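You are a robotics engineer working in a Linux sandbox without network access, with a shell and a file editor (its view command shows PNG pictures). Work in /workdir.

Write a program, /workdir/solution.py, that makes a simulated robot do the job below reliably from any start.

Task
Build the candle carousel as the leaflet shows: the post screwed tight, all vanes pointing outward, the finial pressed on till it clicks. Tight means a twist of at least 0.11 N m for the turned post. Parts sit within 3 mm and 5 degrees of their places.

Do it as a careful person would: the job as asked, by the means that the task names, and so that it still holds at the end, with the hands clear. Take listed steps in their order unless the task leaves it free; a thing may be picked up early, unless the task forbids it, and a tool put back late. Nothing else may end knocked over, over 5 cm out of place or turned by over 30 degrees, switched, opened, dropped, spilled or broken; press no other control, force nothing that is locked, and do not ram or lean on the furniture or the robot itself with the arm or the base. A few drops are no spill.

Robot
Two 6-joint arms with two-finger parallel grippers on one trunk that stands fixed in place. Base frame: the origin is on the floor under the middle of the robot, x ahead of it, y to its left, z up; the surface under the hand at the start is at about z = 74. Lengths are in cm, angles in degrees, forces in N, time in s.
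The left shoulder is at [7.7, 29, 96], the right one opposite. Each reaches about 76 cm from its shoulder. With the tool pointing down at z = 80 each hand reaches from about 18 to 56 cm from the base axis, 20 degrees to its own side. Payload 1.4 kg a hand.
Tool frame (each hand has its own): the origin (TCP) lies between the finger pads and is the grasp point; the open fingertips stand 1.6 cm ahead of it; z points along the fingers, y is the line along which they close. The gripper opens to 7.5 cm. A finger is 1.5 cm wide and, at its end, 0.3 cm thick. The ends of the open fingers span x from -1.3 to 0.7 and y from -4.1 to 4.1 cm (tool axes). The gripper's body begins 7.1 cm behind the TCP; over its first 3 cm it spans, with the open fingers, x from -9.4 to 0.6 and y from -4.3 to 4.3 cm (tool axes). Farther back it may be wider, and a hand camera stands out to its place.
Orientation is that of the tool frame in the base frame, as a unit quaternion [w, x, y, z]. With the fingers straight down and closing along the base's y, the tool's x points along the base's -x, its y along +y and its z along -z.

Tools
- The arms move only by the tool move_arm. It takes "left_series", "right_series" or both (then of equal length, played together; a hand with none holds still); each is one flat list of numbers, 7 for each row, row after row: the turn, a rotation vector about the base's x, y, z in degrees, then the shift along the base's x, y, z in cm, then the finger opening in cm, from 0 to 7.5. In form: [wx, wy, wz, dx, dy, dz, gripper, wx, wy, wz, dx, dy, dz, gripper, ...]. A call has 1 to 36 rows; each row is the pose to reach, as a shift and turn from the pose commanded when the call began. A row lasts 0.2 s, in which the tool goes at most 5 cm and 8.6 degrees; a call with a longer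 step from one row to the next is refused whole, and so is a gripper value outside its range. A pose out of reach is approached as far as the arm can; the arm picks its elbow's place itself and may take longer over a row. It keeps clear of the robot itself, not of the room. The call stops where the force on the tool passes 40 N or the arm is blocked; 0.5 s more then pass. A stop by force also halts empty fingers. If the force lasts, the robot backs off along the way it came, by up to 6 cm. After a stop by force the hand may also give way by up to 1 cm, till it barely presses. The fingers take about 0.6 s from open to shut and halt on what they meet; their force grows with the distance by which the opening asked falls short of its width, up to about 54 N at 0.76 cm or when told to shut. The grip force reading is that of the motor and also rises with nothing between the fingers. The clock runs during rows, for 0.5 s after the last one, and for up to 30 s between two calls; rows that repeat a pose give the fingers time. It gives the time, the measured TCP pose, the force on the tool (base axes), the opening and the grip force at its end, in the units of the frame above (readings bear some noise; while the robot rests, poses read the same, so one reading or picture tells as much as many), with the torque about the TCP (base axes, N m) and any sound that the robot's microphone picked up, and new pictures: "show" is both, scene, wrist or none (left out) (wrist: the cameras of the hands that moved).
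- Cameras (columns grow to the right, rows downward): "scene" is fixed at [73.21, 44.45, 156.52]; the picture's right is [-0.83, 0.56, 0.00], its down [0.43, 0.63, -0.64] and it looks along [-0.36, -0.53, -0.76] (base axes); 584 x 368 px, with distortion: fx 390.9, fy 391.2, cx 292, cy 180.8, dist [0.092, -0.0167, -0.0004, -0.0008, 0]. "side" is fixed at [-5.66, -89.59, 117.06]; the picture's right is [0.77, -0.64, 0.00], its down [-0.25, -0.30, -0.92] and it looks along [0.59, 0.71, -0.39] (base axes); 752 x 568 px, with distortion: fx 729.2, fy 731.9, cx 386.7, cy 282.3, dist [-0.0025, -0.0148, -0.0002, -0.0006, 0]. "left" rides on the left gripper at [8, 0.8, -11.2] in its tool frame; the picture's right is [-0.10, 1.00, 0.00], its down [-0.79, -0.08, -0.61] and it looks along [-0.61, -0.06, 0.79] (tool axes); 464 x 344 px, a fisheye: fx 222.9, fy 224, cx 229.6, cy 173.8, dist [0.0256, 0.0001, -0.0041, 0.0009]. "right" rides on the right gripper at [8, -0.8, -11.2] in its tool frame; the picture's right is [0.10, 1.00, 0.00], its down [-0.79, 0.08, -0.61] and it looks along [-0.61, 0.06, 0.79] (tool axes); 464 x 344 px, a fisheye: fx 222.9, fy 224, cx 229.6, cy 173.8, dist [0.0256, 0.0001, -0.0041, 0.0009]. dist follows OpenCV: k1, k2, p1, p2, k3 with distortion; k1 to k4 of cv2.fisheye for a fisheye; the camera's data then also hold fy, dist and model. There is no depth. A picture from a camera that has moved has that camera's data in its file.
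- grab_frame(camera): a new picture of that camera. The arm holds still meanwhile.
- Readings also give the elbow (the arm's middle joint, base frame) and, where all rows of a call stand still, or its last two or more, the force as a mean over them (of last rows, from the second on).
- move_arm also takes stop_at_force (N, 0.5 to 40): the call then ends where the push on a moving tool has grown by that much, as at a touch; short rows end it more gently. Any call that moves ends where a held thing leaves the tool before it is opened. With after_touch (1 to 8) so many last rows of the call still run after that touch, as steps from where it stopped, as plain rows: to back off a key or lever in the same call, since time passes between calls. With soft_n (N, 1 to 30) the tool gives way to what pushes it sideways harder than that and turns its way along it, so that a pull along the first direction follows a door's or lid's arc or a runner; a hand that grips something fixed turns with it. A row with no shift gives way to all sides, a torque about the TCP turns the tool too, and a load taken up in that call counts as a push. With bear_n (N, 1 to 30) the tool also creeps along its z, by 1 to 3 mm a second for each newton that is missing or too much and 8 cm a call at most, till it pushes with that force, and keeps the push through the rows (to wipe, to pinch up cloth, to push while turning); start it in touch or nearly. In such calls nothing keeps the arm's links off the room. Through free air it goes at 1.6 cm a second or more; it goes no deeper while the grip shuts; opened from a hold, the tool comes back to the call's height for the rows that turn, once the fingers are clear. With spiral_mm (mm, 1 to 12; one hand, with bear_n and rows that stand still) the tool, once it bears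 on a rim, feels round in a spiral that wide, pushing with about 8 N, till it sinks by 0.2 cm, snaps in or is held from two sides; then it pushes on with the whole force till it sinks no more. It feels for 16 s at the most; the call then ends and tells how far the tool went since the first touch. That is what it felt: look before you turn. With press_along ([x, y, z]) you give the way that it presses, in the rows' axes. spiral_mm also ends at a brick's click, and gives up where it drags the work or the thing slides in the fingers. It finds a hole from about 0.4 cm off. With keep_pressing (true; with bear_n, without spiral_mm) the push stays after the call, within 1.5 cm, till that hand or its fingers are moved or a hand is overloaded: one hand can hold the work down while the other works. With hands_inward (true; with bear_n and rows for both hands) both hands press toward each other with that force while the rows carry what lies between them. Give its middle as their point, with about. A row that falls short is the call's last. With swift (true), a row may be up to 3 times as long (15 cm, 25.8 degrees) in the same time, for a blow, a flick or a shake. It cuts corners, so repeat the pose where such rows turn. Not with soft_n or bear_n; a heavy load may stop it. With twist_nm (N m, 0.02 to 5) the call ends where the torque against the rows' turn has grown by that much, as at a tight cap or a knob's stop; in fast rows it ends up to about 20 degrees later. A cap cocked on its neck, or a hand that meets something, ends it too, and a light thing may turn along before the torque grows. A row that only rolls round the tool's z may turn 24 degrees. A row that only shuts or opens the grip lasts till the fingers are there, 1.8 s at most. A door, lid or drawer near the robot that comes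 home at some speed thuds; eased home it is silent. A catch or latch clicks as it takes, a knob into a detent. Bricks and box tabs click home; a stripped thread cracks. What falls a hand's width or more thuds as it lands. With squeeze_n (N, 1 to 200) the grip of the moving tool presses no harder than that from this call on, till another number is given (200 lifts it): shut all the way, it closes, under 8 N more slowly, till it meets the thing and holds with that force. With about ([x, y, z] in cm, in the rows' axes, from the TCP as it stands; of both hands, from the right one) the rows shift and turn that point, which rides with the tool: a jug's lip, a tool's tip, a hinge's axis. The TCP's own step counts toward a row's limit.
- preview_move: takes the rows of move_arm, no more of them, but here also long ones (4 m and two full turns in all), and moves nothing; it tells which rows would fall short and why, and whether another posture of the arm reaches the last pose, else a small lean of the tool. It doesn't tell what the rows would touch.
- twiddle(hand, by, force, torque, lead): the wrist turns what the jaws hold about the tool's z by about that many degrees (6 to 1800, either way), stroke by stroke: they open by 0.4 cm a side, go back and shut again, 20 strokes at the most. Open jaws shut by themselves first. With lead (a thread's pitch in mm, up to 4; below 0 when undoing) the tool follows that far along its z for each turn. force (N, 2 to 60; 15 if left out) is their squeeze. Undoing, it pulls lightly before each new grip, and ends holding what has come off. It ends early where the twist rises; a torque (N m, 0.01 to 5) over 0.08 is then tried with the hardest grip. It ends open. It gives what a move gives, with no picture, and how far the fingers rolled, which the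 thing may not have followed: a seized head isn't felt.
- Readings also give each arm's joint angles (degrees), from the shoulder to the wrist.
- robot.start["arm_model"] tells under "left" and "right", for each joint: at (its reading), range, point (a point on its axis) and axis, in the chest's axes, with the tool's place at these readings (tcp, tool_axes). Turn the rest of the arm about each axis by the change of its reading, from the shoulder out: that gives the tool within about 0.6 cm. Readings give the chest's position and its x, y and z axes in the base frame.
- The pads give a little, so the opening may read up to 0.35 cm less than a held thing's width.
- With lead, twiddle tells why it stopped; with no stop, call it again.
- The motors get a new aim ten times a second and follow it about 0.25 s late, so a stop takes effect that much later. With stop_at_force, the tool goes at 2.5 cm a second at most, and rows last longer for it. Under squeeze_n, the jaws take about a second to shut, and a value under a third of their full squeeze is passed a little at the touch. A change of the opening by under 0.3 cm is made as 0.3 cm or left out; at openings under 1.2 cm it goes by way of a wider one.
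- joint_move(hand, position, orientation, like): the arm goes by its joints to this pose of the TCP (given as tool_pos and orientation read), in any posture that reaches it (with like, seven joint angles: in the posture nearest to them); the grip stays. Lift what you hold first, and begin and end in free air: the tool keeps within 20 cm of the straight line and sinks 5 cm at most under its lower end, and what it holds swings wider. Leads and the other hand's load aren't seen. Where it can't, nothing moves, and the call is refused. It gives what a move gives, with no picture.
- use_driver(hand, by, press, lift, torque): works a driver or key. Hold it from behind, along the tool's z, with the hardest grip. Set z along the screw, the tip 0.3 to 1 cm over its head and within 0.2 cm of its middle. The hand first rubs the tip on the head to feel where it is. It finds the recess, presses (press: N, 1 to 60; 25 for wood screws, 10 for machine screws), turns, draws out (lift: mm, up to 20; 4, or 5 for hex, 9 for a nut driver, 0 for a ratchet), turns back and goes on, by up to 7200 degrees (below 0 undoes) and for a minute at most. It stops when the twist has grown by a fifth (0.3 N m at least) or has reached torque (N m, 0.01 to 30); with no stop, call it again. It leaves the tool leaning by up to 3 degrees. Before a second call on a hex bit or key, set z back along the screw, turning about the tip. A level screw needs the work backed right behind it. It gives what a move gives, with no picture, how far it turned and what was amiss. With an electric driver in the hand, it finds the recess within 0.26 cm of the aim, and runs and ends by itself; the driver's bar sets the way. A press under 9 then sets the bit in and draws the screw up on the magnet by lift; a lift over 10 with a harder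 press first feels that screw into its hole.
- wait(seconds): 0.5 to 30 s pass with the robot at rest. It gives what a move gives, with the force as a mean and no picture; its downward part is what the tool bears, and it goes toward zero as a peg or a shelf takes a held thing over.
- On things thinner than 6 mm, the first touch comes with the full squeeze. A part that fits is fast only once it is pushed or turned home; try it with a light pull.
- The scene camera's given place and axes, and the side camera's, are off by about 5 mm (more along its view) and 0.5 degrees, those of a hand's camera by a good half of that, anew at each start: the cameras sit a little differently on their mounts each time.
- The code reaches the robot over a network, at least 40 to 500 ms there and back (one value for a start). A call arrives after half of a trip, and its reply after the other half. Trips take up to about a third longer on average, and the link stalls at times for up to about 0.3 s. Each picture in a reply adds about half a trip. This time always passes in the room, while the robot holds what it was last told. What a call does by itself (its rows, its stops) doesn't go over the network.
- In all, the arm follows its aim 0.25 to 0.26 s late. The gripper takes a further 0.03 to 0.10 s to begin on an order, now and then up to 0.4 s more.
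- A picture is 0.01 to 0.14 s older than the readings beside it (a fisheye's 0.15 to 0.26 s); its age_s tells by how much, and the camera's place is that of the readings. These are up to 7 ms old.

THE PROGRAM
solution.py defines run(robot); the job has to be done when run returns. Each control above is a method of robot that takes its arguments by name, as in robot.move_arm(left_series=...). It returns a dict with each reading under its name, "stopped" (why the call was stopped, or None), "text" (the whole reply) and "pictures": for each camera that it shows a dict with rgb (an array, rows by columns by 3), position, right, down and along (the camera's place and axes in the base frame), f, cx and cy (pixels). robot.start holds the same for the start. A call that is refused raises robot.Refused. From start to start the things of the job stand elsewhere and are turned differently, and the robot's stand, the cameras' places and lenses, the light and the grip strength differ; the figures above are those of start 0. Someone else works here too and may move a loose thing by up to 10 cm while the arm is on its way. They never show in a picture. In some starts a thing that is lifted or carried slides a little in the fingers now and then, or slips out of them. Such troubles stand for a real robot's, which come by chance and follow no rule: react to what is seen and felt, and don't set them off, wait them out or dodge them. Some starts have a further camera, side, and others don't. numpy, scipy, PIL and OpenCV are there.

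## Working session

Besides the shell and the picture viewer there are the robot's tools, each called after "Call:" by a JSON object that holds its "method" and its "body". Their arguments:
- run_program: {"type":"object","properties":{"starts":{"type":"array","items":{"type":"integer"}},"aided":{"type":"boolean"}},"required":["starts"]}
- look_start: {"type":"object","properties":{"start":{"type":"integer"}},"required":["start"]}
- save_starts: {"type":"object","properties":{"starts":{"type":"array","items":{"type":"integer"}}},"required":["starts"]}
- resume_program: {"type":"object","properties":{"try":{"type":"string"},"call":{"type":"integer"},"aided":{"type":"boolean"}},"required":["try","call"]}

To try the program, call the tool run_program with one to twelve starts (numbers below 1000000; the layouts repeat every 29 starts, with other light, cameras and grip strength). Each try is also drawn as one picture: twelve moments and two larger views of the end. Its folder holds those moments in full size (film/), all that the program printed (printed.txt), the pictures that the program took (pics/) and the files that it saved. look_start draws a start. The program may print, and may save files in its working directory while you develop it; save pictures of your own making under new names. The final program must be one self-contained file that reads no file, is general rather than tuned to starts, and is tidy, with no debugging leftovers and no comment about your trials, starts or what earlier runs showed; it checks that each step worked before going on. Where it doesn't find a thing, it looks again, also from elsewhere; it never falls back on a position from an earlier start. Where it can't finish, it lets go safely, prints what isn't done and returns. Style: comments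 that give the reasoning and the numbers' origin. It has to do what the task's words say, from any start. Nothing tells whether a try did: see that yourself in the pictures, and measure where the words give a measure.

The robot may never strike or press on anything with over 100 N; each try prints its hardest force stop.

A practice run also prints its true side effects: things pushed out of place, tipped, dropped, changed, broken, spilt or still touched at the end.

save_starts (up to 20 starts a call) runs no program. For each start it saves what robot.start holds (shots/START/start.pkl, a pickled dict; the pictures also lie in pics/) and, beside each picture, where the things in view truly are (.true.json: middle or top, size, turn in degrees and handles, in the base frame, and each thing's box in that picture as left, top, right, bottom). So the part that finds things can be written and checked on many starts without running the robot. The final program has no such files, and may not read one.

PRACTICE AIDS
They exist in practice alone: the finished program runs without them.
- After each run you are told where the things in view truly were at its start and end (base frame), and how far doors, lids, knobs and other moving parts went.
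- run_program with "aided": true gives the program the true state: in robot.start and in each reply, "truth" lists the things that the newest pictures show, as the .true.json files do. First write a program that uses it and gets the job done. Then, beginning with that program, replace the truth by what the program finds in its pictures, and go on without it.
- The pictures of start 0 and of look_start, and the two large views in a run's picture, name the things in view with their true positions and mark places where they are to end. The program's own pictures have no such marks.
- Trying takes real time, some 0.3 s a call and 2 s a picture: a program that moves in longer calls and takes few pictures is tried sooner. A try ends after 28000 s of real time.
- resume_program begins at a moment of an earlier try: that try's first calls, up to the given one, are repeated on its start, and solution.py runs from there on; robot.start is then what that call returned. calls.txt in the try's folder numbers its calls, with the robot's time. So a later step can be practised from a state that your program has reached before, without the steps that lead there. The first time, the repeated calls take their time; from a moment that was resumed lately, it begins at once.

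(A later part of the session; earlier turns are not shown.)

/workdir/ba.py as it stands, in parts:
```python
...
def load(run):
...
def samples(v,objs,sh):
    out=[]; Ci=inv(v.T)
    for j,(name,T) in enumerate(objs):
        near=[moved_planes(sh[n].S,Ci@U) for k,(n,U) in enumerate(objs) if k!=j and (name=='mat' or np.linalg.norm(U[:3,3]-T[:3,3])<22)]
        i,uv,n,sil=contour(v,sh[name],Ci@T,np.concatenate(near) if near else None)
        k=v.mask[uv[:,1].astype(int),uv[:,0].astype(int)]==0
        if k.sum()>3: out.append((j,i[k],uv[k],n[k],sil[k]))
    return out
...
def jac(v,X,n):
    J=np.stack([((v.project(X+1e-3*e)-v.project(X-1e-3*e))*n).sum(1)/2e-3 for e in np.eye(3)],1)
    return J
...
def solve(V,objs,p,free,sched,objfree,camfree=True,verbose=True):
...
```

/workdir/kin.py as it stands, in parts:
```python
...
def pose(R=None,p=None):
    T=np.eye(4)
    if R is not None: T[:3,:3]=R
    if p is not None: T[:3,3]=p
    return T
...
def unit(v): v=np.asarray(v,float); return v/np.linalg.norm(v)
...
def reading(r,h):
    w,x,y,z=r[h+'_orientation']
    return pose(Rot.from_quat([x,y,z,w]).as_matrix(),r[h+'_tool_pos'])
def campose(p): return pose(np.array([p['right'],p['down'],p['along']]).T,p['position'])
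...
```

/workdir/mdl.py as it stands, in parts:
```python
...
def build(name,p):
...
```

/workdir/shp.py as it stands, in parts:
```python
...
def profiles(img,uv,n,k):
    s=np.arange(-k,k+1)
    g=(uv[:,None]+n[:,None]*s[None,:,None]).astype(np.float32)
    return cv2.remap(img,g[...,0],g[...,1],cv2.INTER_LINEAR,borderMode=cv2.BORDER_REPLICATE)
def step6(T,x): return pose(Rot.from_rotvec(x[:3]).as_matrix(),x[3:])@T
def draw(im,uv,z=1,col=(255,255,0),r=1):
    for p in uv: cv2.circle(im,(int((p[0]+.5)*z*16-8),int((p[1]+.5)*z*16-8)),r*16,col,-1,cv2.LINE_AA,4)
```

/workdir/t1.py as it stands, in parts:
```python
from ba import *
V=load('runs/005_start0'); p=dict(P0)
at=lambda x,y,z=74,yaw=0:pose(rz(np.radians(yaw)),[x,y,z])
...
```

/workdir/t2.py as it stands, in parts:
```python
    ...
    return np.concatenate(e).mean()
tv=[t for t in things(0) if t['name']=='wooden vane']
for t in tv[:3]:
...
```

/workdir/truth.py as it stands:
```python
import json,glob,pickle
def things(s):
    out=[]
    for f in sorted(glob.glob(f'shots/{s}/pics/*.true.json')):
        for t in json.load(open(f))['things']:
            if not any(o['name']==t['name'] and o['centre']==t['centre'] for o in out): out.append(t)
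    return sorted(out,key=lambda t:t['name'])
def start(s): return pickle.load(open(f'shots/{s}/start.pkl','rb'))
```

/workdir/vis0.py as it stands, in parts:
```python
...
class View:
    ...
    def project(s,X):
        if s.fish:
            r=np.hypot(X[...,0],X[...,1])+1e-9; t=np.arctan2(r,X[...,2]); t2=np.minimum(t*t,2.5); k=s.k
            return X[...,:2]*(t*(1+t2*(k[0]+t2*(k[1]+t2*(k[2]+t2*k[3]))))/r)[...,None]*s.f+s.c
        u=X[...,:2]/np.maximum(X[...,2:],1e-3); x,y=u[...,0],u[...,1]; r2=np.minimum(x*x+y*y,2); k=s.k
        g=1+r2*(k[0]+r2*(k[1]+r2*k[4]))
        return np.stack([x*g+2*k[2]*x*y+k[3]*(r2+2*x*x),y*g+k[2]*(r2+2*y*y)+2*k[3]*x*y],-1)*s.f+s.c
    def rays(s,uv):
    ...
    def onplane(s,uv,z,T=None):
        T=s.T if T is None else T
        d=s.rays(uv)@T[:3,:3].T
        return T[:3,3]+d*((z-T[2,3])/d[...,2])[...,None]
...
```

```bash
cd /workdir; cat >> ba.py <<'E'
def crops(V,objs,p,want,fn='v/a.png',cols=5,sz=380):
    sh={n:build(n,p) for n in {o[0] for o in objs}}; g=[]
    for jj,cnt in want:
        C=[]
        for v in sorted(V,key=lambda v:np.linalg.norm(v.T[:3,3]-objs[jj][1][:3,3])):
            for j,i,uv,n,sil in samples(v,[objs[jj]],sh):
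                al=v.pix(sh[objs[jj][0]].P@objs[jj][1][:3,:3].T+objs[jj][1][:3,3])
                if al.min()>0 and al[:,0].max()<v.w and al[:,1].max()<v.h and v.mask[al[:,1].astype(int),al[:,0].astype(int)].mean()<0.1: C.append((v,uv))
            if len(C)==cnt: break
        for v,uv in C:
            c=(uv.max(0)+uv.min(0))/2; z=sz/(np.ptp(uv,axis=0).max()+14); o=c-sz/2/z
            im=cv2.warpAffine(v.rgb,np.array([[z,0,-o[0]*z],[0,z,-o[1]*z]]),(sz,sz),flags=cv2.INTER_CUBIC); im=(255*(im/255.)**.7).astype(np.uint8)
            draw(im,(uv-o)*z,1,(0,255,0)); g.append(im)
    while len(g)%cols: g.append(g[0]*0)
    cv2.imwrite(fn,np.vstack([np.hstack(g[j:j+cols]) for j in range(0,len(g),cols)])[...,::-1])
E
cat > t3.py <<'E'
from ba import *
V=load('runs/005_start0'); Ts,objs,p=pickle.load(open('ba0.pkl','rb'))
for v,T in zip(V,Ts): v.T=T
V=[v for i,v in enumerate(V) if i not in (40,53,57,58,62,67)]
p['tr2']=0.3; p['tx0']=25.4;p['ty0']=-74.6; p['ty1']=53.8
new=pickle.load(open('ba1.pkl','rb'))
def lying(foot,tip):
    z=unit(np.subtract(tip,foot)); x=unit(np.cross([0,0,1],z)); return pose(np.array([x,np.cross(z,x),z]).T,foot)
c=V[0].onplane(np.array([[138,60.],[188,43]]),75.2); print(c)
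new[1][1]=lying(*c)
for t in things(0):
    if t['name']=='wooden vane':
        R=rz(np.radians(t['yaw']))@(ry(np.radians(-8))@rx(np.radians(-86)) if t['tilt']>80 else rx(np.radians(-29))); new.append(['vane',pose(R,t['centre']-R@[3.9,0,0.4])])
solve(V,new,p,[],[(8,6)]*3+[(5,3)]*3,lambda n:[1,1,int(n=='vane'),1,1,1],False)
objs+=new
free=[k for k in p if k not in('tx1','vt')]
of=lambda n:[0,0,1,1,1,0] if n in('vr','sr','hub') else [0,0,1,0,0,0] if n=='base' else [0,0,0,1,1,0] if n=='socket' else [1]*6 if n=='vane' else [1,1,0,1,1,1] if n in('post','finial') else [0]*6
solve(V,objs,p,free,[(6,4)]*4+[(4,2.5)]*4+[(3,1.5)]*6,of)
print({k:round(float(p[k]),2) for k in free})
for o in objs[-8:]: print(o[0],o[1][:3,3],Rot.from_matrix(o[1][:3,:3]).as_euler('ZYX',degrees=True),o[1][:3,2])
pickle.dump(([v.T for v in V],objs,p),open('ba2.pkl','wb'))
n=len(objs)
crops(V,objs,p,[(n-8,3),(n-7,2),(n-6,2),(n-5,2),(n-4,1),(8,2),(2,1),(7,2)])
E
time python3 t3.py
```

```text
[[ 29.46 -44.21  75.2 ]
 [ 29.62 -40.07  75.2 ]]
8 6 0.809 | 8 6 0.622 | 8 6 0.583 | 5 3 0.509 | 5 3 0.482 | 5 3 0.473 | 6 4 0.28 | 6 4 0.213 | 6 4 0.207 | 6 4 0.207 | 4 2.5 0.197 | 4 2.5 0.183 | 4 2.5 0.178 | 4 2.5 0.177 | 3 1.5 0.174 | 3 1.5 0.17 | 3 1.5 0.167 | 3 1.5 0.166 | 3 1.5 0.166 | 3 1.5 0.165 | {'bR': 9.51, 'bH': 1.7, 'bhr': 7.21, 'bha': 0.92, 'bsr': 0.21, 'bsH': 3.0, 'hR': 4.2, 'hH': 1.79, 'hbr': 1.19, 'hbH': 3.89, 'hpr': 0.37, 'hpH': 4.74, 'hhr': 3.1, 'hha': 0.54, 'vrL': 15.0, 'vrW': 1.79, 'vrH': 2.11, 'vra': 0.54, 'srL': 13.53, 'srW': 2.02, 'srH': 1.52, 'sra': 1.02, 'trL': 13.5, 'trW': 1.8, 'trH': 2.08, 'tR': 0.67, 'tH': 5.45, 'tH2': 6.23, 'tr2': 0.53, 'sr0': 0.5, 'sz0': 1.12, 'srd': 1.88, 'szd': 1.34, 'src': 0.84, 'sH': 3.18, 'sri': 0.72, 'va': 0.69, 'vb': 0.59, 'vH': 1.72, 'vp': 0.47, 'vD': 1.43, 'vz':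 0.83, 'vang': 0.55, 'w0': 0.52, 'x1': 6.58, 'w1': 2.07, 'x2': 7.77, 'w2': 1.48, 'x3': 8.27, 'pr0': 2.09, 'pz1': 1.42, 'pr2': 0.88, 'pz2': 3.01, 'pr3': 1.31, 'pz3': 4.93, 'pr4': 1.32, 'pz4': 11.15, 'pr5': 0.99, 'pz5': 12.33, 'pr6': 1.07, 'pz6': 13.4, 'pr7': 0.23, 'pz7': 14.17, 'pr8': 0.22, 'pz8': 16.76, 'fr0': 1.03, 'fr1': 1.18, 'fz1': 1.97, 'fr2': 0.62, 'fz2': 3.6, 'fz3': 4.41, 'tx0': 25.58, 'ty0': -75.71, 'ty1': 53.9}
post [53.14  2.89 76.14] [173.85  -0.03  94.91] [ 0.11  0.99 -0.09]
finial [ 29.44 -44.17  75.5 ] [173.61  -0.51 104.45] [ 0.11  0.96 -0.25]
vane [ 34.17 -20.77  74.7 ] [ 80.9   -7.86 -82.8 ] [-0.98  0.14  0.12]
vane [ 30.28 -51.19  75.45] [-33.21  -1.84 -28.04] [0.23 0.41 0.88]
vane [ 46.48 -49.54  74.68] [ 99.96  -8.01 -82.86] [-0.97 -0.19  0.12]
vane [ 28.39 -28.51  74.71] [-76.54  -7.85 -82.1 ] [0.96 0.25 0.14]
vane [ 56.3  -39.07  74.67] [-62.52  -7.67 -81.69] [0.87 0.47 0.14]
vane [ 58.02 -58.99  74.52] [163.68  -6.94 -80.2 ] [-0.26 -0.95  0.17]
real	0m37.302s
user	0m37.134s
sys	0m0.292s
```

View /workdir/v/a.png

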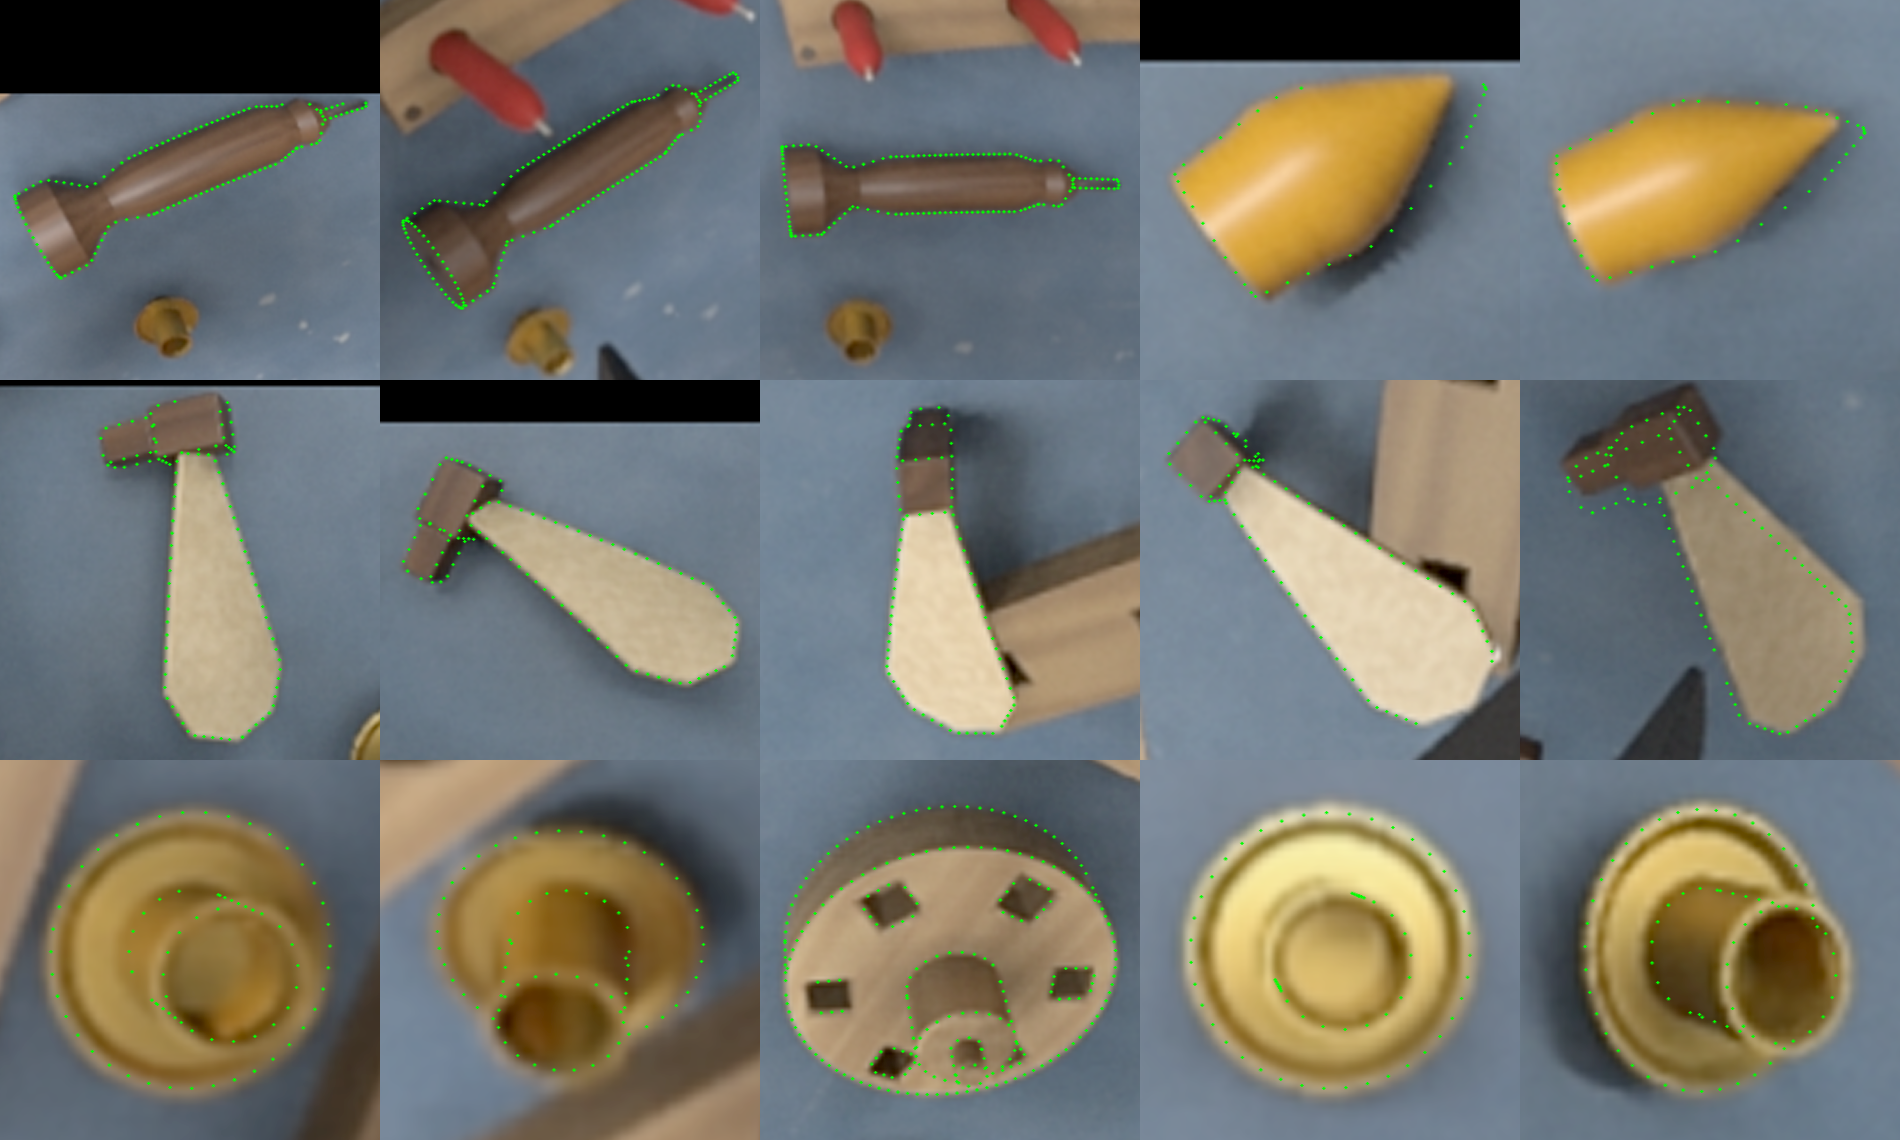

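```bash
cd /workdir; cat > t4.py <<'E'
from ba import *
from scipy.optimize import least_squares
V=load('runs/005_start0'); Ts,objs,p=pickle.load(open('ba2.pkl','rb'))
L=pickle.load(open('runs/005_start0/log.pkl','rb'))
hist=[]
for i,(t,r) in enumerate(L):
    if t=='v':
        h=list(r['pictures'])[0]; hist.append([ik(h,reading(x,h)) for tt,x in L[max(0,i-6):i] if tt==''])
for v,hh in zip(V,hist): v.hist=hh
V=[v for i,v in enumerate(V) if i not in (40,53,57,58,62,67)]
for v,T in zip(V,Ts): v.T=T
solve(V,objs,p,[],[(3,1.5)],lambda n:[0]*6,verbose=False)
def frames(h,q):
    s=SIDE[h]; a=np.radians(q); out=[]
    R=rz(-s*a[0]); p=np.array([6,30*s,96.]); out.append((p,np.array([0,0,-s]),R)); p=p+R@[2,0,0]
    R=R@ry(a[1]); out.append((p,R[:,1],R)); p=p+R@[0,0,L1]
    R=R@ry(a[2]-np.pi/2); out.append((p,R[:,1],R)); p=p+R@[24.5,0,6]
    R=R@ry(a[3]); out.append((p,R[:,1],R)); p=p+R@[7.4,0,0]
    R=R@rz(s*(a[4]-np.pi/2)); out.append((p,s*R[:,2],R)); R=R@rx(-s*a[5]); out.append((p,-s*R[:,0],R)); return out
def grav(h,q):
    F=frames(h,q); M=[(1,1.47,[0,0,13]),(2,0.98,[12,0,5.4]),(3,0.47,[5.4,0,0.5]),(4,0.4,[0,0,0]),(5,0.55,[7.5,0,0])]
    return np.array([sum(m*9.8*np.cross(F[k][0]+F[k][2]@c-F[j][0],[0,0,-1])@F[j][1] for k,m,c in M if k>=j)/100 for j in range(6)])
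for h in SIDE:
    W=[v for v in V if v.hand==h and v.q[0]>0.72 and v.q[1]>300]
    for v in W:
        v.qq=ik(h,reading(v.r,h)); v.A=inv(reading(v.r,h))@v.T0; v.g=grav(h,v.qq)
        v.d1=np.tanh((v.hist[-1]-v.hist[-2])/0.2); k=-3
        v.d2=np.tanh((v.hist[-2]-v.hist[-3])/1.0)
    for mode in ('off','off+mount','off+mount+grav','off+mount+grav+d1','off+mount+grav+d2','off+mount+grav+sin','off+mount+grav+base'):
        def pred(x,v):
            q=v.qq+x[:6]
            if 'grav' in mode: q=q+x[12:18]*v.g
            if 'd1' in mode: q=q+x[18:24]*v.d1
            if 'd2' in mode: q=q+x[18:24]*v.d2
            if 'sin' in mode: q=q+x[18:24]*np.sin(np.radians(v.qq))+x[24:30]*np.cos(np.radians(v.qq))
            T=fk(h,q)@v.A
            if 'mount' in mode: T=T@step6(np.eye(4),x[6:12]*[.01745,.01745,.01745,1,1,1])
            if 'base' in mode: B=pose(None,[6,30*SIDE[h],96]); T=B@step6(np.eye(4),x[18:24]*[.01745,.01745,.01745,1,1,1])@inv(B)@T
            return T
        def res(x):
            o=[]
            for v in W:
                D=inv(v.T@inv(v.A))@pred(x,v)@inv(v.A); o+=list(D[:3,3]*4)+list(np.degrees(Rot.from_matrix(D[:3,:3]).as_rotvec()))
            return np.r_[o,x*0.1]
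        s=least_squares(res,np.zeros(30),loss='soft_l1',f_scale=0.5); r=res(s.x)[:-30].reshape(-1,6)
        print(h,mode,len(W),'rms cm',np.sqrt((r[:,:3]**2).mean(0))/4,'deg',np.sqrt((r[:,3:]**2).mean(0)))
        print('    ',s.x[:6],s.x[6:12],s.x[12:18],s.x[18:24],s.x[24:] if 'sin' in mode else '')
E
time python3 t4.py
```

```text
left off 29 rms cm [0.2  0.17 0.14] deg [0.52 0.38 0.29]
     [-0.1   0.27 -0.28 -0.04 -0.03 -1.83] [0. 0. 0. 0. 0. 0.] [0. 0. 0. 0. 0. 0.] [0. 0. 0. 0. 0. 0.] 
left off+mount 29 rms cm [0.11 0.1  0.13] deg [0.52 0.34 0.29]
     [ 0.11  0.32  0.57 -0.81 -0.22 -0.6 ] [-0.15 -0.33  0.98  0.4   0.3  -0.25] [0. 0. 0. 0. 0. 0.] [0. 0. 0. 0. 0. 0.] 
left off+mount+grav 29 rms cm [0.11 0.09 0.13] deg [0.5  0.3  0.27]
     [ 0.1  -0.51 -0.46 -0.64 -0.19 -0.51] [-0.09 -0.46  0.99  0.43  0.18 -0.07] [-0.    0.06  0.2   0.48  1.24  0.  ] [0. 0. 0. 0. 0. 0.] 
left off+mount+grav+d1 29 rms cm [0.1  0.07 0.11] deg [0.44 0.28 0.19]
     [ 0.04 -0.84  0.17 -0.53 -0.24 -0.58] [-0.07 -0.46  1.    0.39  0.16  0.02] [-0.    0.09  0.06  0.55  0.29  0.  ] [-0.18 -0.11 -0.1  -0.11 -0.19 -0.11] 
left off+mount+grav+d2 29 rms cm [0.08 0.1  0.12] deg [0.46 0.28 0.22]
     [ 0.09 -0.69  0.04 -0.7  -0.19 -0.72] [-0.04 -0.4   0.82  0.37  0.19 -0.07] [-0.    0.08  0.1   0.49 -0.7  -0.  ] [ 0.01 -0.1  -0.09 -0.1  -0.3  -0.14] 
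left off+mount+grav+sin 29 rms cm [0.11 0.08 0.12] deg [0.5  0.3  0.21]
     [ 0.07  0.42 -1.24 -1.02 -0.74 -0.7 ] [-0.12 -0.43  0.99  0.42  0.16 -0.03] [ 0.    0.03  0.19  0.69 -0.38  0.  ] [ 0.19 -0.09  0.79  0.47  0.56 -0.18] [-0.05 -0.78  0.    0.15  0.64  0.19]
left off+mount+grav+base 29 rms cm [0.1  0.1  0.06] deg [0.15 0.19 0.22]
     [-0.11  1.34 -1.03 -0.48 -0.59 -0.82] [ 0.1  -0.49  0.9   0.42  0.14  0.01] [-0.    0.01  0.2   0.62  1.64  0.  ] [ 0.05 -1.31  0.11 -0.24 -0.11 -0.01] 
right off 34 rms cm [0.27 0.31 0.1 ] deg [0.29 0.36 0.24]
     [-0.09  0.05  0.16 -0.64 -0.08 -3.14] [0. 0. 0. 0. 0. 0.] [0. 0. 0. 0. 0. 0.] [0. 0. 0. 0. 0. 0.] 
right off+mount 34 rms cm [0.11 0.09 0.07] deg [0.29 0.35 0.2 ]
     [ 0.1  -0.14  1.07 -1.24 -0.1  -1.42] [-0.06  0.84 -1.15 -0.65  0.34 -0.03] [0. 0. 0. 0. 0. 0.] [0. 0. 0. 0. 0. 0.] 
right off+mount+grav 34 rms cm [0.11 0.08 0.07] deg [0.27 0.32 0.2 ]
     [ 0.1  -0.61  0.87 -1.11 -0.08 -1.42] [-0.06  0.86 -1.12 -0.65  0.28  0.07] [0.   0.04 0.03 0.46 0.64 0.  ] [0. 0. 0. 0. 0. 0.] 
right off+mount+grav+d1 34 rms cm [0.07 0.07 0.05] deg [0.28 0.32 0.15]
     [ 0.09 -0.96  1.14 -0.91 -0.07 -1.52] [-0.05  0.8  -1.03 -0.64  0.2   0.13] [ 0.    0.07 -0.06  0.62  0.5  -0.  ] [-0.16 -0.09 -0.06 -0.13 -0.08 -0.1 ] 
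right off+mount+grav+d2 34 rms cm [0.09 0.07 0.05] deg [0.28 0.34 0.17]
     [ 0.12 -0.87  1.2  -0.96 -0.05 -1.42] [-0.06  0.86 -1.12 -0.65  0.22  0.12] [ 0.    0.06 -0.06  0.59 -0.02  0.  ] [-0.05 -0.08 -0.07 -0.13 -0.19 -0.09] 
right off+mount+grav+sin 34 rms cm [0.11 0.08 0.06] deg [0.26 0.32 0.19]
     [-0.22 -1.01  0.64 -1.92 -0.8  -1.38] [-0.08  0.91 -1.15 -0.66  0.25  0.11] [-0.   -0.02  0.09  0.25  0.22  0.  ] [ 0.1   0.6  -0.05  0.49  0.77 -0.04] [0.36 0.61 0.22 0.96 0.19 0.04]
right off+mount+grav+base 34 rms cm [0.1  0.07 0.04] deg [0.12 0.14 0.2 ]
     [-0.01  1.05  0.26 -1.21 -0.04 -1.48] [-0.11  0.93 -1.14 -0.67  0.18  0.18] [ 0.   -0.    0.1   0.58  1.31 -0.  ] [-0.   -1.02 -0.01 -0.16  0.11  0.23] 
real	0m15.146s
user	0m14.991s
sys	0m0.332s
```

```bash
cd /workdir; python3 - <<'E'
s=open('t4.py').read()
s=s.replace("for mode in ('off','off+mount','off+mount+grav','off+mount+grav+d1','off+mount+grav+d2','off+mount+grav+sin','off+mount+grav+base'):","""for v in W:
        F=frames(h,v.qq); tp=reading(v.r,h)[:3,3]; f=np.array(v.r[h+'_ft_force']); mo=np.array(v.r[h+'_moment'])
        v.tau=np.array([(np.cross(tp-a,f)/100+mo)@b for a,b,_ in F])
        st=np.zeros(6)
        for a,b in zip(v.hist,v.hist[1:]): st=np.clip(st+(b-a)/0.12,-1,1)
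        v.play=st
    print('tau',np.array([v.tau for v in W]).std(0),'g',np.array([v.g for v in W]).mean(0),np.array([v.g for v in W]).std(0))
    for mode in ('mount+base','mount+grav+base','mount+grav+base+d1','mount+grav+base+play','mount+grav+base+tau','mount+grav+base+tsg'):""")
s=s.replace("x[18:24]*v.d1","x[24:30]*v.d1").replace("            if 'd2' in mode","            if 'play' in mode: q=q+x[24:30]*v.play\n            if 'tau' in mode: q=q+x[24:30]*v.tau\n            if 'tsg' in mode: q=q+x[24:30]*np.tanh(v.tau/np.array([.5,.5,.5,.05,.05,.05]))\n            if 'd2' in mode").replace("if 'sin' in mode else ''","")
open('t4.py','w').write(s)
E
python3 t4.py
```

```text
tau [0.62 0.92 2.29 1.76 0.19 0.2 ] g [0.   8.77 4.83 0.15 0.02 0.  ] [0.   1.71 0.24 0.25 0.1  0.  ]
left mount+base 29 rms cm [0.1  0.1  0.06] deg [0.22 0.27 0.23]
     [-0.09  1.38 -0.15 -0.33 -0.6  -0.77] [ 0.1  -0.49  0.92  0.42  0.32 -0.21] [-0.  0. -0.  0.  0. -0.] [ 0.1  -1.25  0.09 -0.22 -0.09 -0.31] [0. 0. 0. 0. 0. 0.]
left mount+grav+base 29 rms cm [0.1  0.1  0.06] deg [0.15 0.19 0.22]
     [-0.11  1.34 -1.03 -0.48 -0.59 -0.82] [ 0.1  -0.49  0.9   0.42  0.14  0.01] [-0.    0.01  0.2   0.62  1.64  0.  ] [ 0.05 -1.31  0.11 -0.24 -0.11 -0.01] [0. 0. 0. 0. 0. 0.]
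left mount+grav+base+d1 29 rms cm [0.07 0.07 0.04] deg [0.1  0.14 0.11]
     [-0.13  0.87 -0.25 -0.26 -0.66 -0.93] [ 0.12 -0.43  0.89  0.39  0.14  0.05] [-0.    0.04  0.02  0.67  0.68  0.  ] [ 0.07 -1.25  0.13 -0.21 -0.12 -0.11] [-0.17 -0.08 -0.05 -0.15 -0.17 -0.12]
left mount+grav+base+play 29 rms cm [0.07 0.08 0.04] deg [0.1  0.14 0.14]
     [-0.11  1.08 -0.49 -0.29 -0.63 -1.07] [ 0.12 -0.34  0.75  0.35  0.15  0.03] [0.   0.03 0.05 0.58 0.47 0.  ] [ 0.06 -1.25  0.11 -0.26 -0.09 -0.09] [-0.11 -0.08 -0.05 -0.13 -0.18 -0.13]
left mount+grav+base+tau 29 rms cm [0.08 0.08 0.05] deg [0.15 0.18 0.17]
     [-0.11  1.05 -0.48 -0.29 -0.58 -0.89] [ 0.08 -0.46  0.81  0.4   0.18 -0.02] [-0.    0.03  0.08  0.65  1.33  0.  ] [ 0.02 -1.38  0.11 -0.18 -0.13 -0.17] [ 0.13  0.07 -0.05  0.02  0.64  0.24]
left mount+grav+base+tsg 29 rms cm [0.08 0.08 0.05] deg [0.15 0.18 0.18]
     [-0.11  0.98 -0.59 -0.25 -0.6  -0.87] [ 0.08 -0.47  0.86  0.41  0.17 -0.  ] [0.   0.03 0.11 0.65 1.55 0.  ] [ 0.02 -1.37  0.11 -0.16 -0.13 -0.18] [ 0.13  0.04 -0.06 -0.    0.09  0.04]
tau [0.47 1.03 2.09 1.51 0.23 0.22] g [ 0.    8.3   4.6   0.1  -0.01 -0.  ] [0.   1.69 0.35 0.26 0.1  0.  ]
right mount+base 34 rms cm [0.11 0.07 0.05] deg [0.19 0.21 0.2 ]
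     [-0.02  0.95  0.63 -1.02 -0.06 -1.48] [-0.09  0.93 -1.17 -0.68  0.32 -0.  ] [ 0. -0. -0.  0.  0.  0.] [-0.01 -0.95 -0.02 -0.15  0.12 -0.06] [0. 0. 0. 0. 0. 0.]
right mount+grav+base 34 rms cm [0.1  0.07 0.04] deg [0.12 0.14 0.2 ]
     [-0.01  1.05  0.26 -1.21 -0.04 -1.48] [-0.11  0.93 -1.14 -0.67  0.18  0.18] [ 0.   -0.    0.1   0.58  1.31 -0.  ] [-0.   -1.02 -0.01 -0.16  0.11  0.23] [0. 0. 0. 0. 0. 0.]
right mount+grav+base+d1 34 rms cm [0.05 0.04 0.03] deg [0.11 0.09 0.13]
     [-0.03  0.86  0.33 -0.93 -0.04 -1.5 ] [-0.1   0.93 -1.14 -0.67  0.14  0.2 ] [0.   0.03 0.05 0.62 0.55 0.  ] [ 0.02 -1.19 -0.03 -0.15  0.11  0.12] [-0.18 -0.05 -0.03 -0.12 -0.18 -0.11]
right mount+grav+base+play 34 rms cm [0.04 0.05 0.02] deg [0.09 0.11 0.12]
     [-0.02  1.09  0.19 -0.96 -0.04 -1.4 ] [-0.11  0.98 -1.22 -0.68  0.14  0.21] [-0.    0.01  0.06  0.64  0.36 -0.  ] [ 0.01 -1.19 -0.02 -0.19  0.1   0.16] [-0.15 -0.04 -0.04 -0.11 -0.19 -0.1 ]
right mount+grav+base+tau 34 rms cm [0.06 0.06 0.04] deg [0.13 0.14 0.18]
     [-0.04  1.03  0.34 -1.2  -0.01 -1.83] [-0.09  0.75 -0.88 -0.59  0.17  0.17] [-0.    0.01  0.08  0.65  0.94 -0.  ] [ 0.03 -1.05 -0.04 -0.16  0.13  0.22] [ 0.19  0.02 -0.03  0.06  0.53  0.05]
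right mount+grav+base+tsg 34 rms cm [0.06 0.05 0.04] deg [0.13 0.15 0.18]
     [-0.03  1.13  0.35 -1.22 -0.01 -1.71] [-0.08  0.81 -0.98 -0.62  0.16  0.16] [ 0.   -0.    0.07  0.64  1.11  0.  ] [ 0.02 -1.08 -0.03 -0.16  0.12  0.23] [ 0.17  0.   -0.03  0.06  0.12  0.01]
```

```bash
cd /workdir
cat > t5.py <<'E'
from ba import *
V=load('runs/005_start0')
W=[v for v in V if v.hand=='right']
a=np.percentile([v.img for v in W],75,axis=0).astype(np.uint8)
a=(255*(a/255.)**.55).astype(np.uint8)
a=cv2.resize(a[125:325,75:395],None,fx=5,fy=5,interpolation=cv2.INTER_CUBIC)
L=pickle.load(open('runs/005_start0/log.pkl','rb')); g=[]
for t,r in L:
    if t=='g' and len(g)<8:
        v=View(r['pictures']['side']); T=reading(r,'right'); c=v.pix(T[:3,:3]@[-2,0,-8]+T[:3,3]); d=np.linalg.norm(T[:3,3]-v.T[:3,3]); z=d/42
        im=cv2.warpAffine(v.rgb,np.array([[z,0,200-c[0]*z],[0,z,220-c[1]*z]]),(400,440),flags=cv2.INTER_CUBIC)
        g.append((255*(im/255.)**.55).astype(np.uint8))
cv2.imwrite('v/a.png',np.vstack([a,np.hstack(g[:4]),np.hstack(g[4:])])[...,::-1])
E
python3 t5.py
```

```text
(no output)
```

View /workdir/v/a.png

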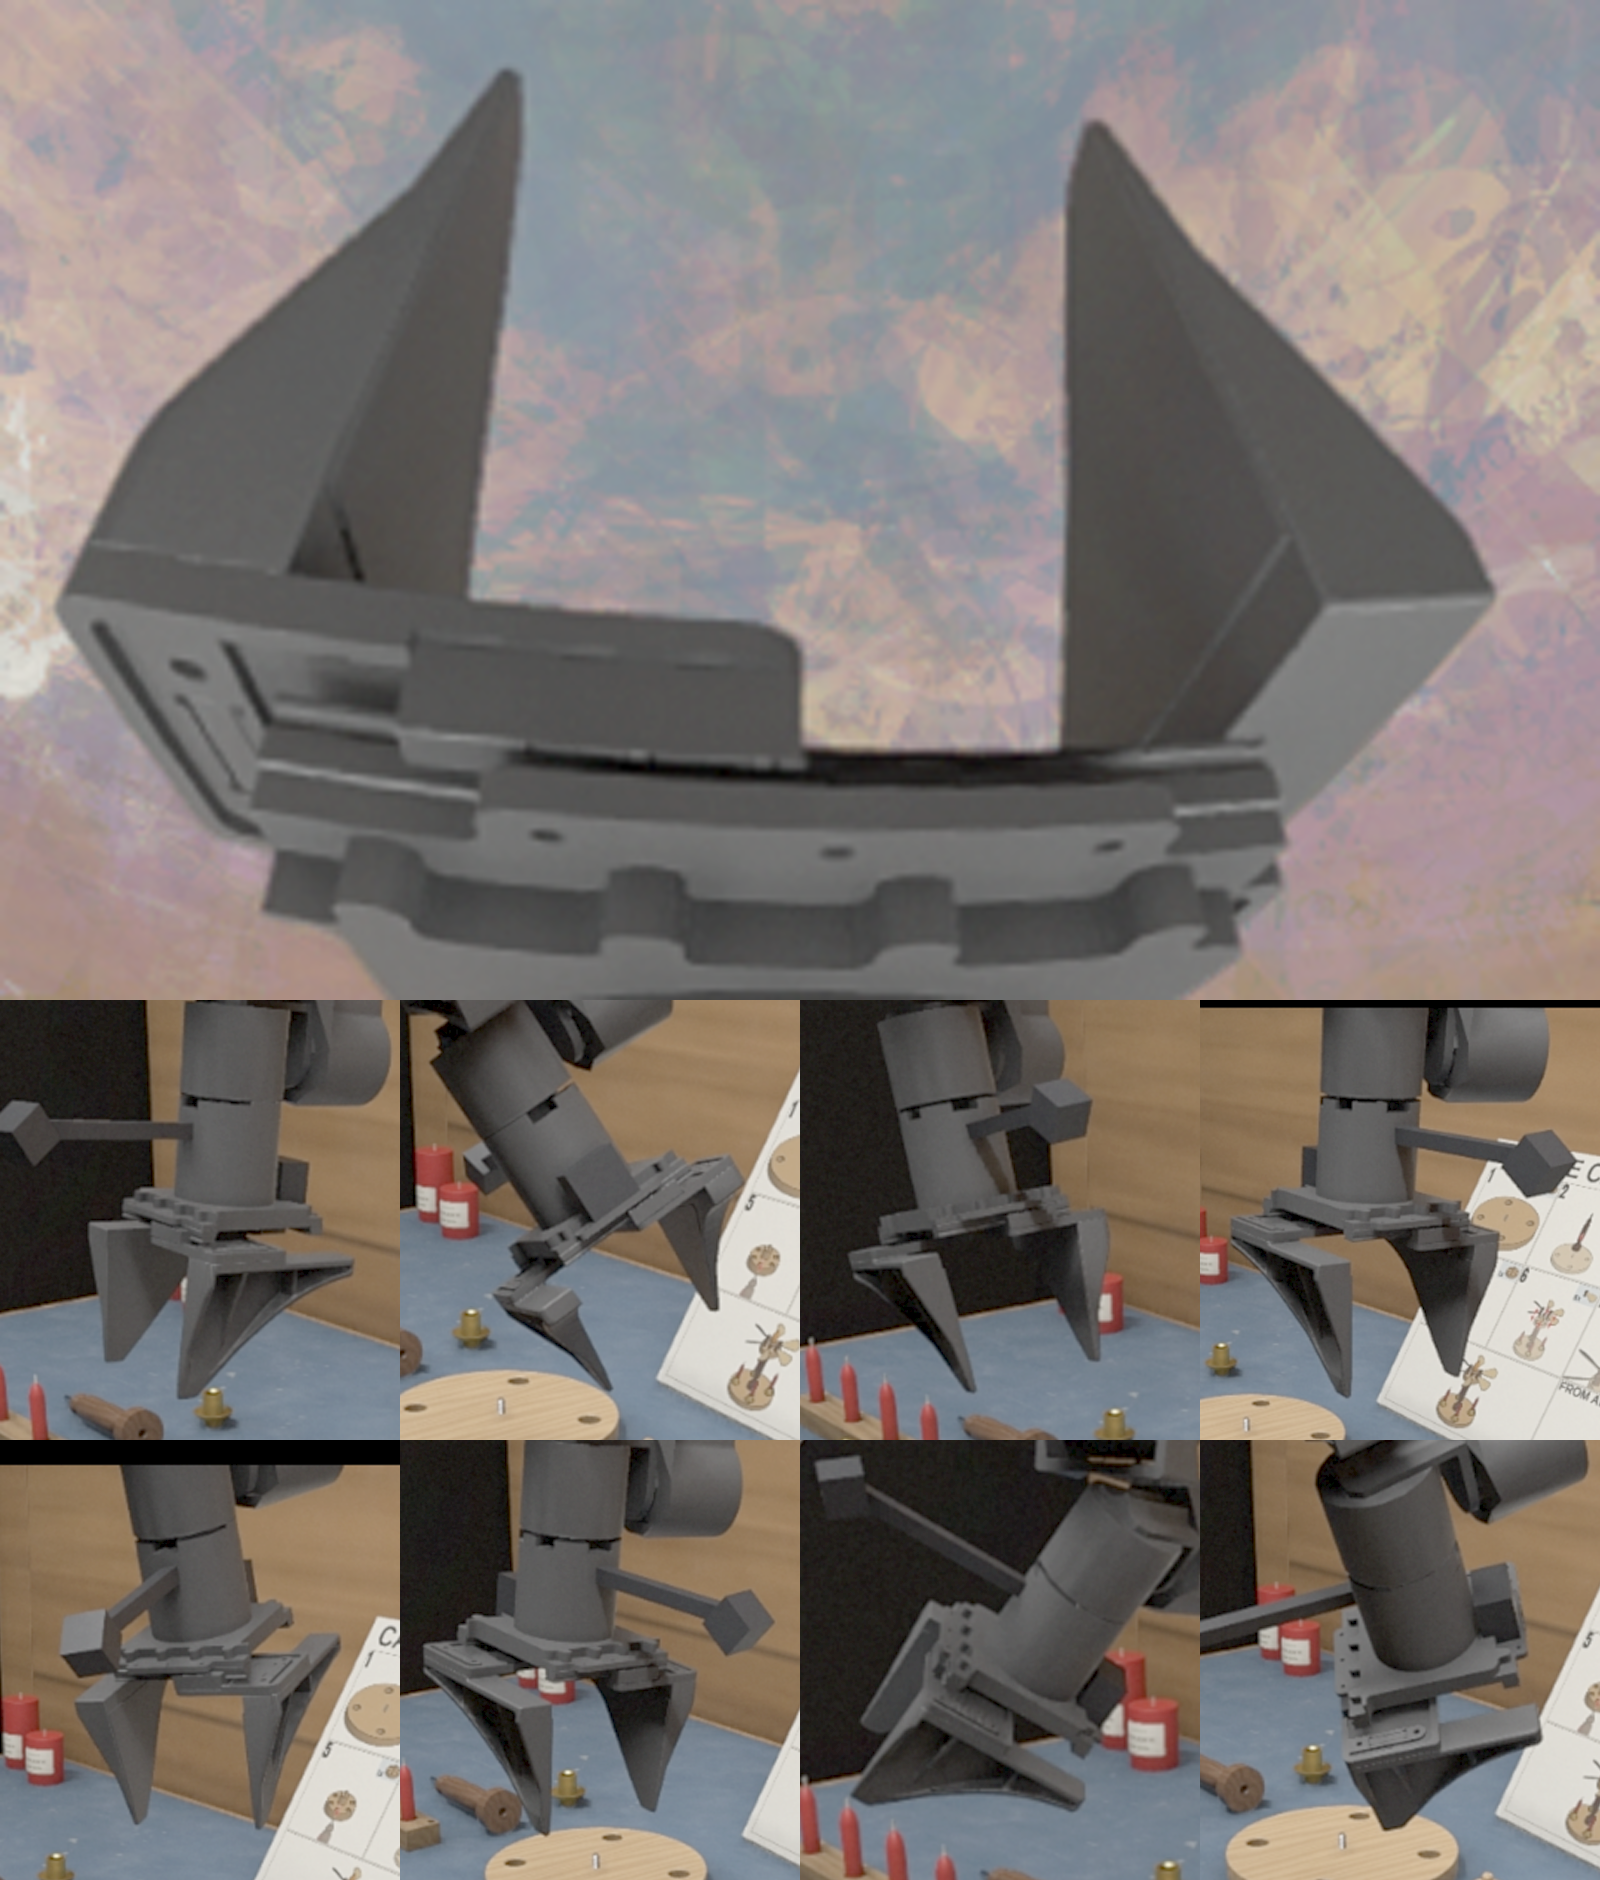

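```bash
cd /workdir; cat > t6.py <<'E'
from ba import *
d=start(0); v=View(d['pictures']['right']); A=inv(reading(d,'right'))@v.T
def bp(px,ax,val):
    r=v.rays(np.array(px)/5+[75,125]-.4)@A[:3,:3].T; return A[:3,3]+r*((val-A[ax,3])/r[:,ax])[:,None]
print(bp([(510,70),(522,90),(518,230),(470,598),(415,240),(290,572)],1,-3.75)); print(bp([(1093,120),(1075,135),(1067,200),(1062,745),(1185,290),(1290,537),(1325,602),(1225,738)],1,3.75))
print(bp([(495,78),(415,185),(155,420),(95,540),(58,605),(800,650),(805,765)],0,0.6)); print(bp([(1105,125),(1190,255),(1455,515),(1493,595),(1325,602)],0,0.6))
for h in SIDE: print(np.array([(inv(reading(start(s),h))@campose(start(s)['pictures'][h]))[:3,3] for s in range(40)]).std(0))
print([ (start(s)['pictures']['left']['cx'],start(s)['pictures']['right']['dist'][0],start(s)['right_finger_gap']) for s in range(4)])
E
python3 t6.py
```

```text
[[ 0.21 -3.75  2.5 ]
 [-0.57 -3.75  3.29]
 [-2.66 -3.75  2.57]
 [-5.3  -3.75 -2.46]
 [ 0.98 -3.75 -2.43]
 [ 1.01 -3.75 -6.55]]
[[ 1.53  3.75  0.19]
 [ 1.03  3.75  0.64]
 [ 0.28  3.75  0.27]
 [-3.6   3.75 -5.21]
 [ 1.84  3.75 -3.37]
 [ 1.92  3.75 -6.38]
 [ 2.04  3.75 -7.08]
 [ 0.13  3.75 -7.12]]
[[ 0.6  -3.76  1.58]
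 [ 0.6  -4.17 -0.95]
 [ 0.6  -5.74 -4.87]
 [ 0.6  -5.75 -6.28]
 [ 0.6  -5.81 -6.97]
 [ 0.6   0.15 -6.56]
 [ 0.6   0.17 -7.54]]
[[ 0.6   4.56  1.73]
 [ 0.6   4.94 -1.12]
 [ 0.6   6.83 -5.11]
 [ 0.6   6.83 -6.12]
 [ 0.6   4.85 -6.09]]
[0.05 0.04 0.02]
[0.03 0.03 0.02]
[(229.6, np.float64(0.0256), 7.5), (229.6, np.float64(0.0256), 7.5), (229.6, np.float64(0.0256), 7.49), (229.6, np.float64(0.0256), 7.5)]
```

```bash
cd /workdir; cat > t6.py <<'E'
from ba import *
from scipy.optimize import least_squares
G0=dict(xf=0.65,zt=1.6,t0=0.25,t1=0.72,z1=-1.05,t2=2.4,z2=-5.0,t3=2.4,xb0=-0.45,xb1=-1.5,zb1=0.3,xb2=-4.0,tt=0.1)
def outline(g,gap):
    P=[];Tn=[];O=[]
    for s in(1,-1):
        pt=lambda x,t,z:np.array([x,s*(gap/2+t),z])
        segs=[(pt(g['xf'],g['t0'],g['zt']),pt(g['xf'],g['t1'],g['z1']),8,[0,s,0]),(pt(g['xf'],g['t1'],g['z1']),pt(g['xf'],g['t2'],g['z2']),12,[0,s,0]),(pt(g['xf'],g['t2'],g['z2']),pt(g['xf'],g['t3'],-6.1),4,[0,s,0]),
              (pt(g['xb0'],0,g['zt']),pt(g['xb1'],0,g['zb1']),6,[-1,0,0]),(pt(g['xb1'],0,g['zb1']),pt(g['xb2'],0,-3.2),12,[-1,0,0]),
              (pt(g['tt'],0.05,g['zt']),pt(g['tt'],0.2,g['zt']),3,[0,0,1])]
        for a,b,n,o in segs:
            for u in (np.arange(n)+.5)/n: P.append(a+u*(b-a)); Tn.append(unit(b-a)); O.append(o)
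    return np.array(P),np.array(Tn),np.array(O,float)
def proj(v,g):
    P,t,O=outline(g,7.5); Ci=inv(v.T); X=P@Ci[:3,:3].T+Ci[:3,3]; uv=v.project(X)
    d=v.project(X+0.02*t@Ci[:3,:3].T)-uv; n=np.c_[d[:,1],-d[:,0]]/np.hypot(*d.T)[:,None]
    o=v.project(X+0.02*O@Ci[:3,:3].T)-uv; n*=np.sign((n*o).sum(1))[:,None]
    return X,uv,n
V=[]
for s in range(40):
    d=start(s)
    for h in SIDE:
        v=View(d['pictures'][h]); v.T=inv(reading(d,h))@v.T; v.T0=v.T.copy(); v.id=(s,h); v.x=np.zeros(6); V.append(v)
g=dict(G0); keys=list(g)
def meas(v,uv,n,k,sig):
    p=profiles(v.img,uv,n,k+4); lum=p.max(2); gr=lum[:,2:]-lum[:,:-2]; s=np.arange(-k,k+1)
    c=gr[:,3:-3]; inside=p[:,:2*k+1]; dark=(np.ptp(inside,axis=2)<14)&(inside.max(2)<90)
    pk=(c>=gr[:,2:-4])&(c>=gr[:,4:-2])&dark&(np.ptp(p[:,8:],axis=2)>14)
    sc=np.where(pk,np.minimum(c,40)*np.exp(-.5*(s/sig)**2),0); j=sc.argmax(1); r=np.arange(len(j))
    a,b,c=gr[r,j+2],gr[r,j+3],gr[r,j+4]
    return s[j]+np.clip(.5*(a-c)/(a-2*b+c-1e-6),-.5,.5),np.where(sc.max(1)>0,np.clip((b-8)/15,0,1),0)
PR=1/np.array([.006,.006,.006,.3,.3,.3])**2*0.3**2
for it,(k,sig) in enumerate([(18,14)]*4+[(8,5)]*4+[(4,2)]*6):
    N=6*len(V)+len(keys); H=np.zeros((N,N)); b=np.zeros(N); E=[]
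    for a,v in enumerate(V):
        X,uv,n=proj(v,g); d,w=meas(v,uv,n,k,sig); w=w/(1+(d/(0.5*sig))**2)**2; Jx=jac(v,X,n)
        Js=np.array([((proj(v,{**g,f:g[f]+1e-3})[1]-uv)*n).sum(1)/1e-3 for f in keys]).T
        J=np.hstack([-np.cross(X,Jx),-Jx,Js]); ix=np.r_[6*a+np.arange(6),6*len(V)+np.arange(len(keys))]
        H[np.ix_(ix,ix)]+=J.T@(J*w[:,None]); b[ix]+=J.T@(w*d); H[ix[:6],ix[:6]]+=PR; b[ix[:6]]-=PR*v.x; E.append(np.abs(d[w>0])); v.q=(np.abs(d[w>0])<.7).sum()
    lam=np.array([1e6 if (it<3 or f=='xf') else 30 for f in keys]); H[-len(keys):,-len(keys):]+=np.diag(lam)
    x=np.linalg.solve(H,b)
    for a,v in enumerate(V): v.x=v.x+x[6*a:6*a+6]; v.T=v.T0@step6(np.eye(4),v.x)
    for f,dx in zip(keys,x[-len(keys):]): g[f]+=dx
print(np.median(np.concatenate(E)),{k:round(float(x),2) for k,x in g.items()})
X=np.array([v.x*[57.3,57.3,57.3,1,1,1] for v in V]); print(X.mean(0),X.std(0)); print(X[:2]); print([int(v.q) for v in V])
G=[]
for v in V[1:8:2]:
    im=cv2.resize(v.rgb,None,fx=3,fy=3,interpolation=cv2.INTER_CUBIC); draw(im,proj(v,g)[1],3,(0,255,0)); G.append(im[375:825,225:1185])
cv2.imwrite('v/a.png',np.vstack([np.hstack(G[:2]),np.hstack(G[2:])])[...,::-1])
E
python3 t6.py
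```

```text
0.1089017391204834 {'xf': 0.63, 'zt': 1.51, 't0': 0.17, 't1': 0.67, 'z1': -1.27, 't2': 2.37, 'z2': -5.37, 't3': 2.38, 'xb0': -0.69, 'xb1': -1.84, 'zb1': 0.23, 'xb2': -4.03, 'tt': 0.56}
[0.1  0.15 0.09 0.03 0.07 0.07] [0.19 0.24 0.21 0.21 0.19 0.4 ]
[[ 0.26 -0.05  0.33  0.18  0.18  0.31]
 [-0.01 -0.02  0.07 -0.4   0.12  0.33]]
[81, 73, 73, 79, 77, 78, 75, 71, 70, 70, 50, 79, 70, 68, 43, 80, 78, 82, 74, 76, 45, 80, 81, 75, 46, 76, 74, 76, 56, 73, 81, 67, 61, 81, 45, 75, 39, 82, 73, 79, 63, 79, 79, 75, 76, 82, 76, 79, 40, 78, 41, 81, 72, 71, 64, 79, 79, 78, 49, 79, 81, 78, 51, 78, 73, 71, 72, 70, 75, 79, 80, 73, 76, 75, 62, 81, 74, 74, 42, 79]
```

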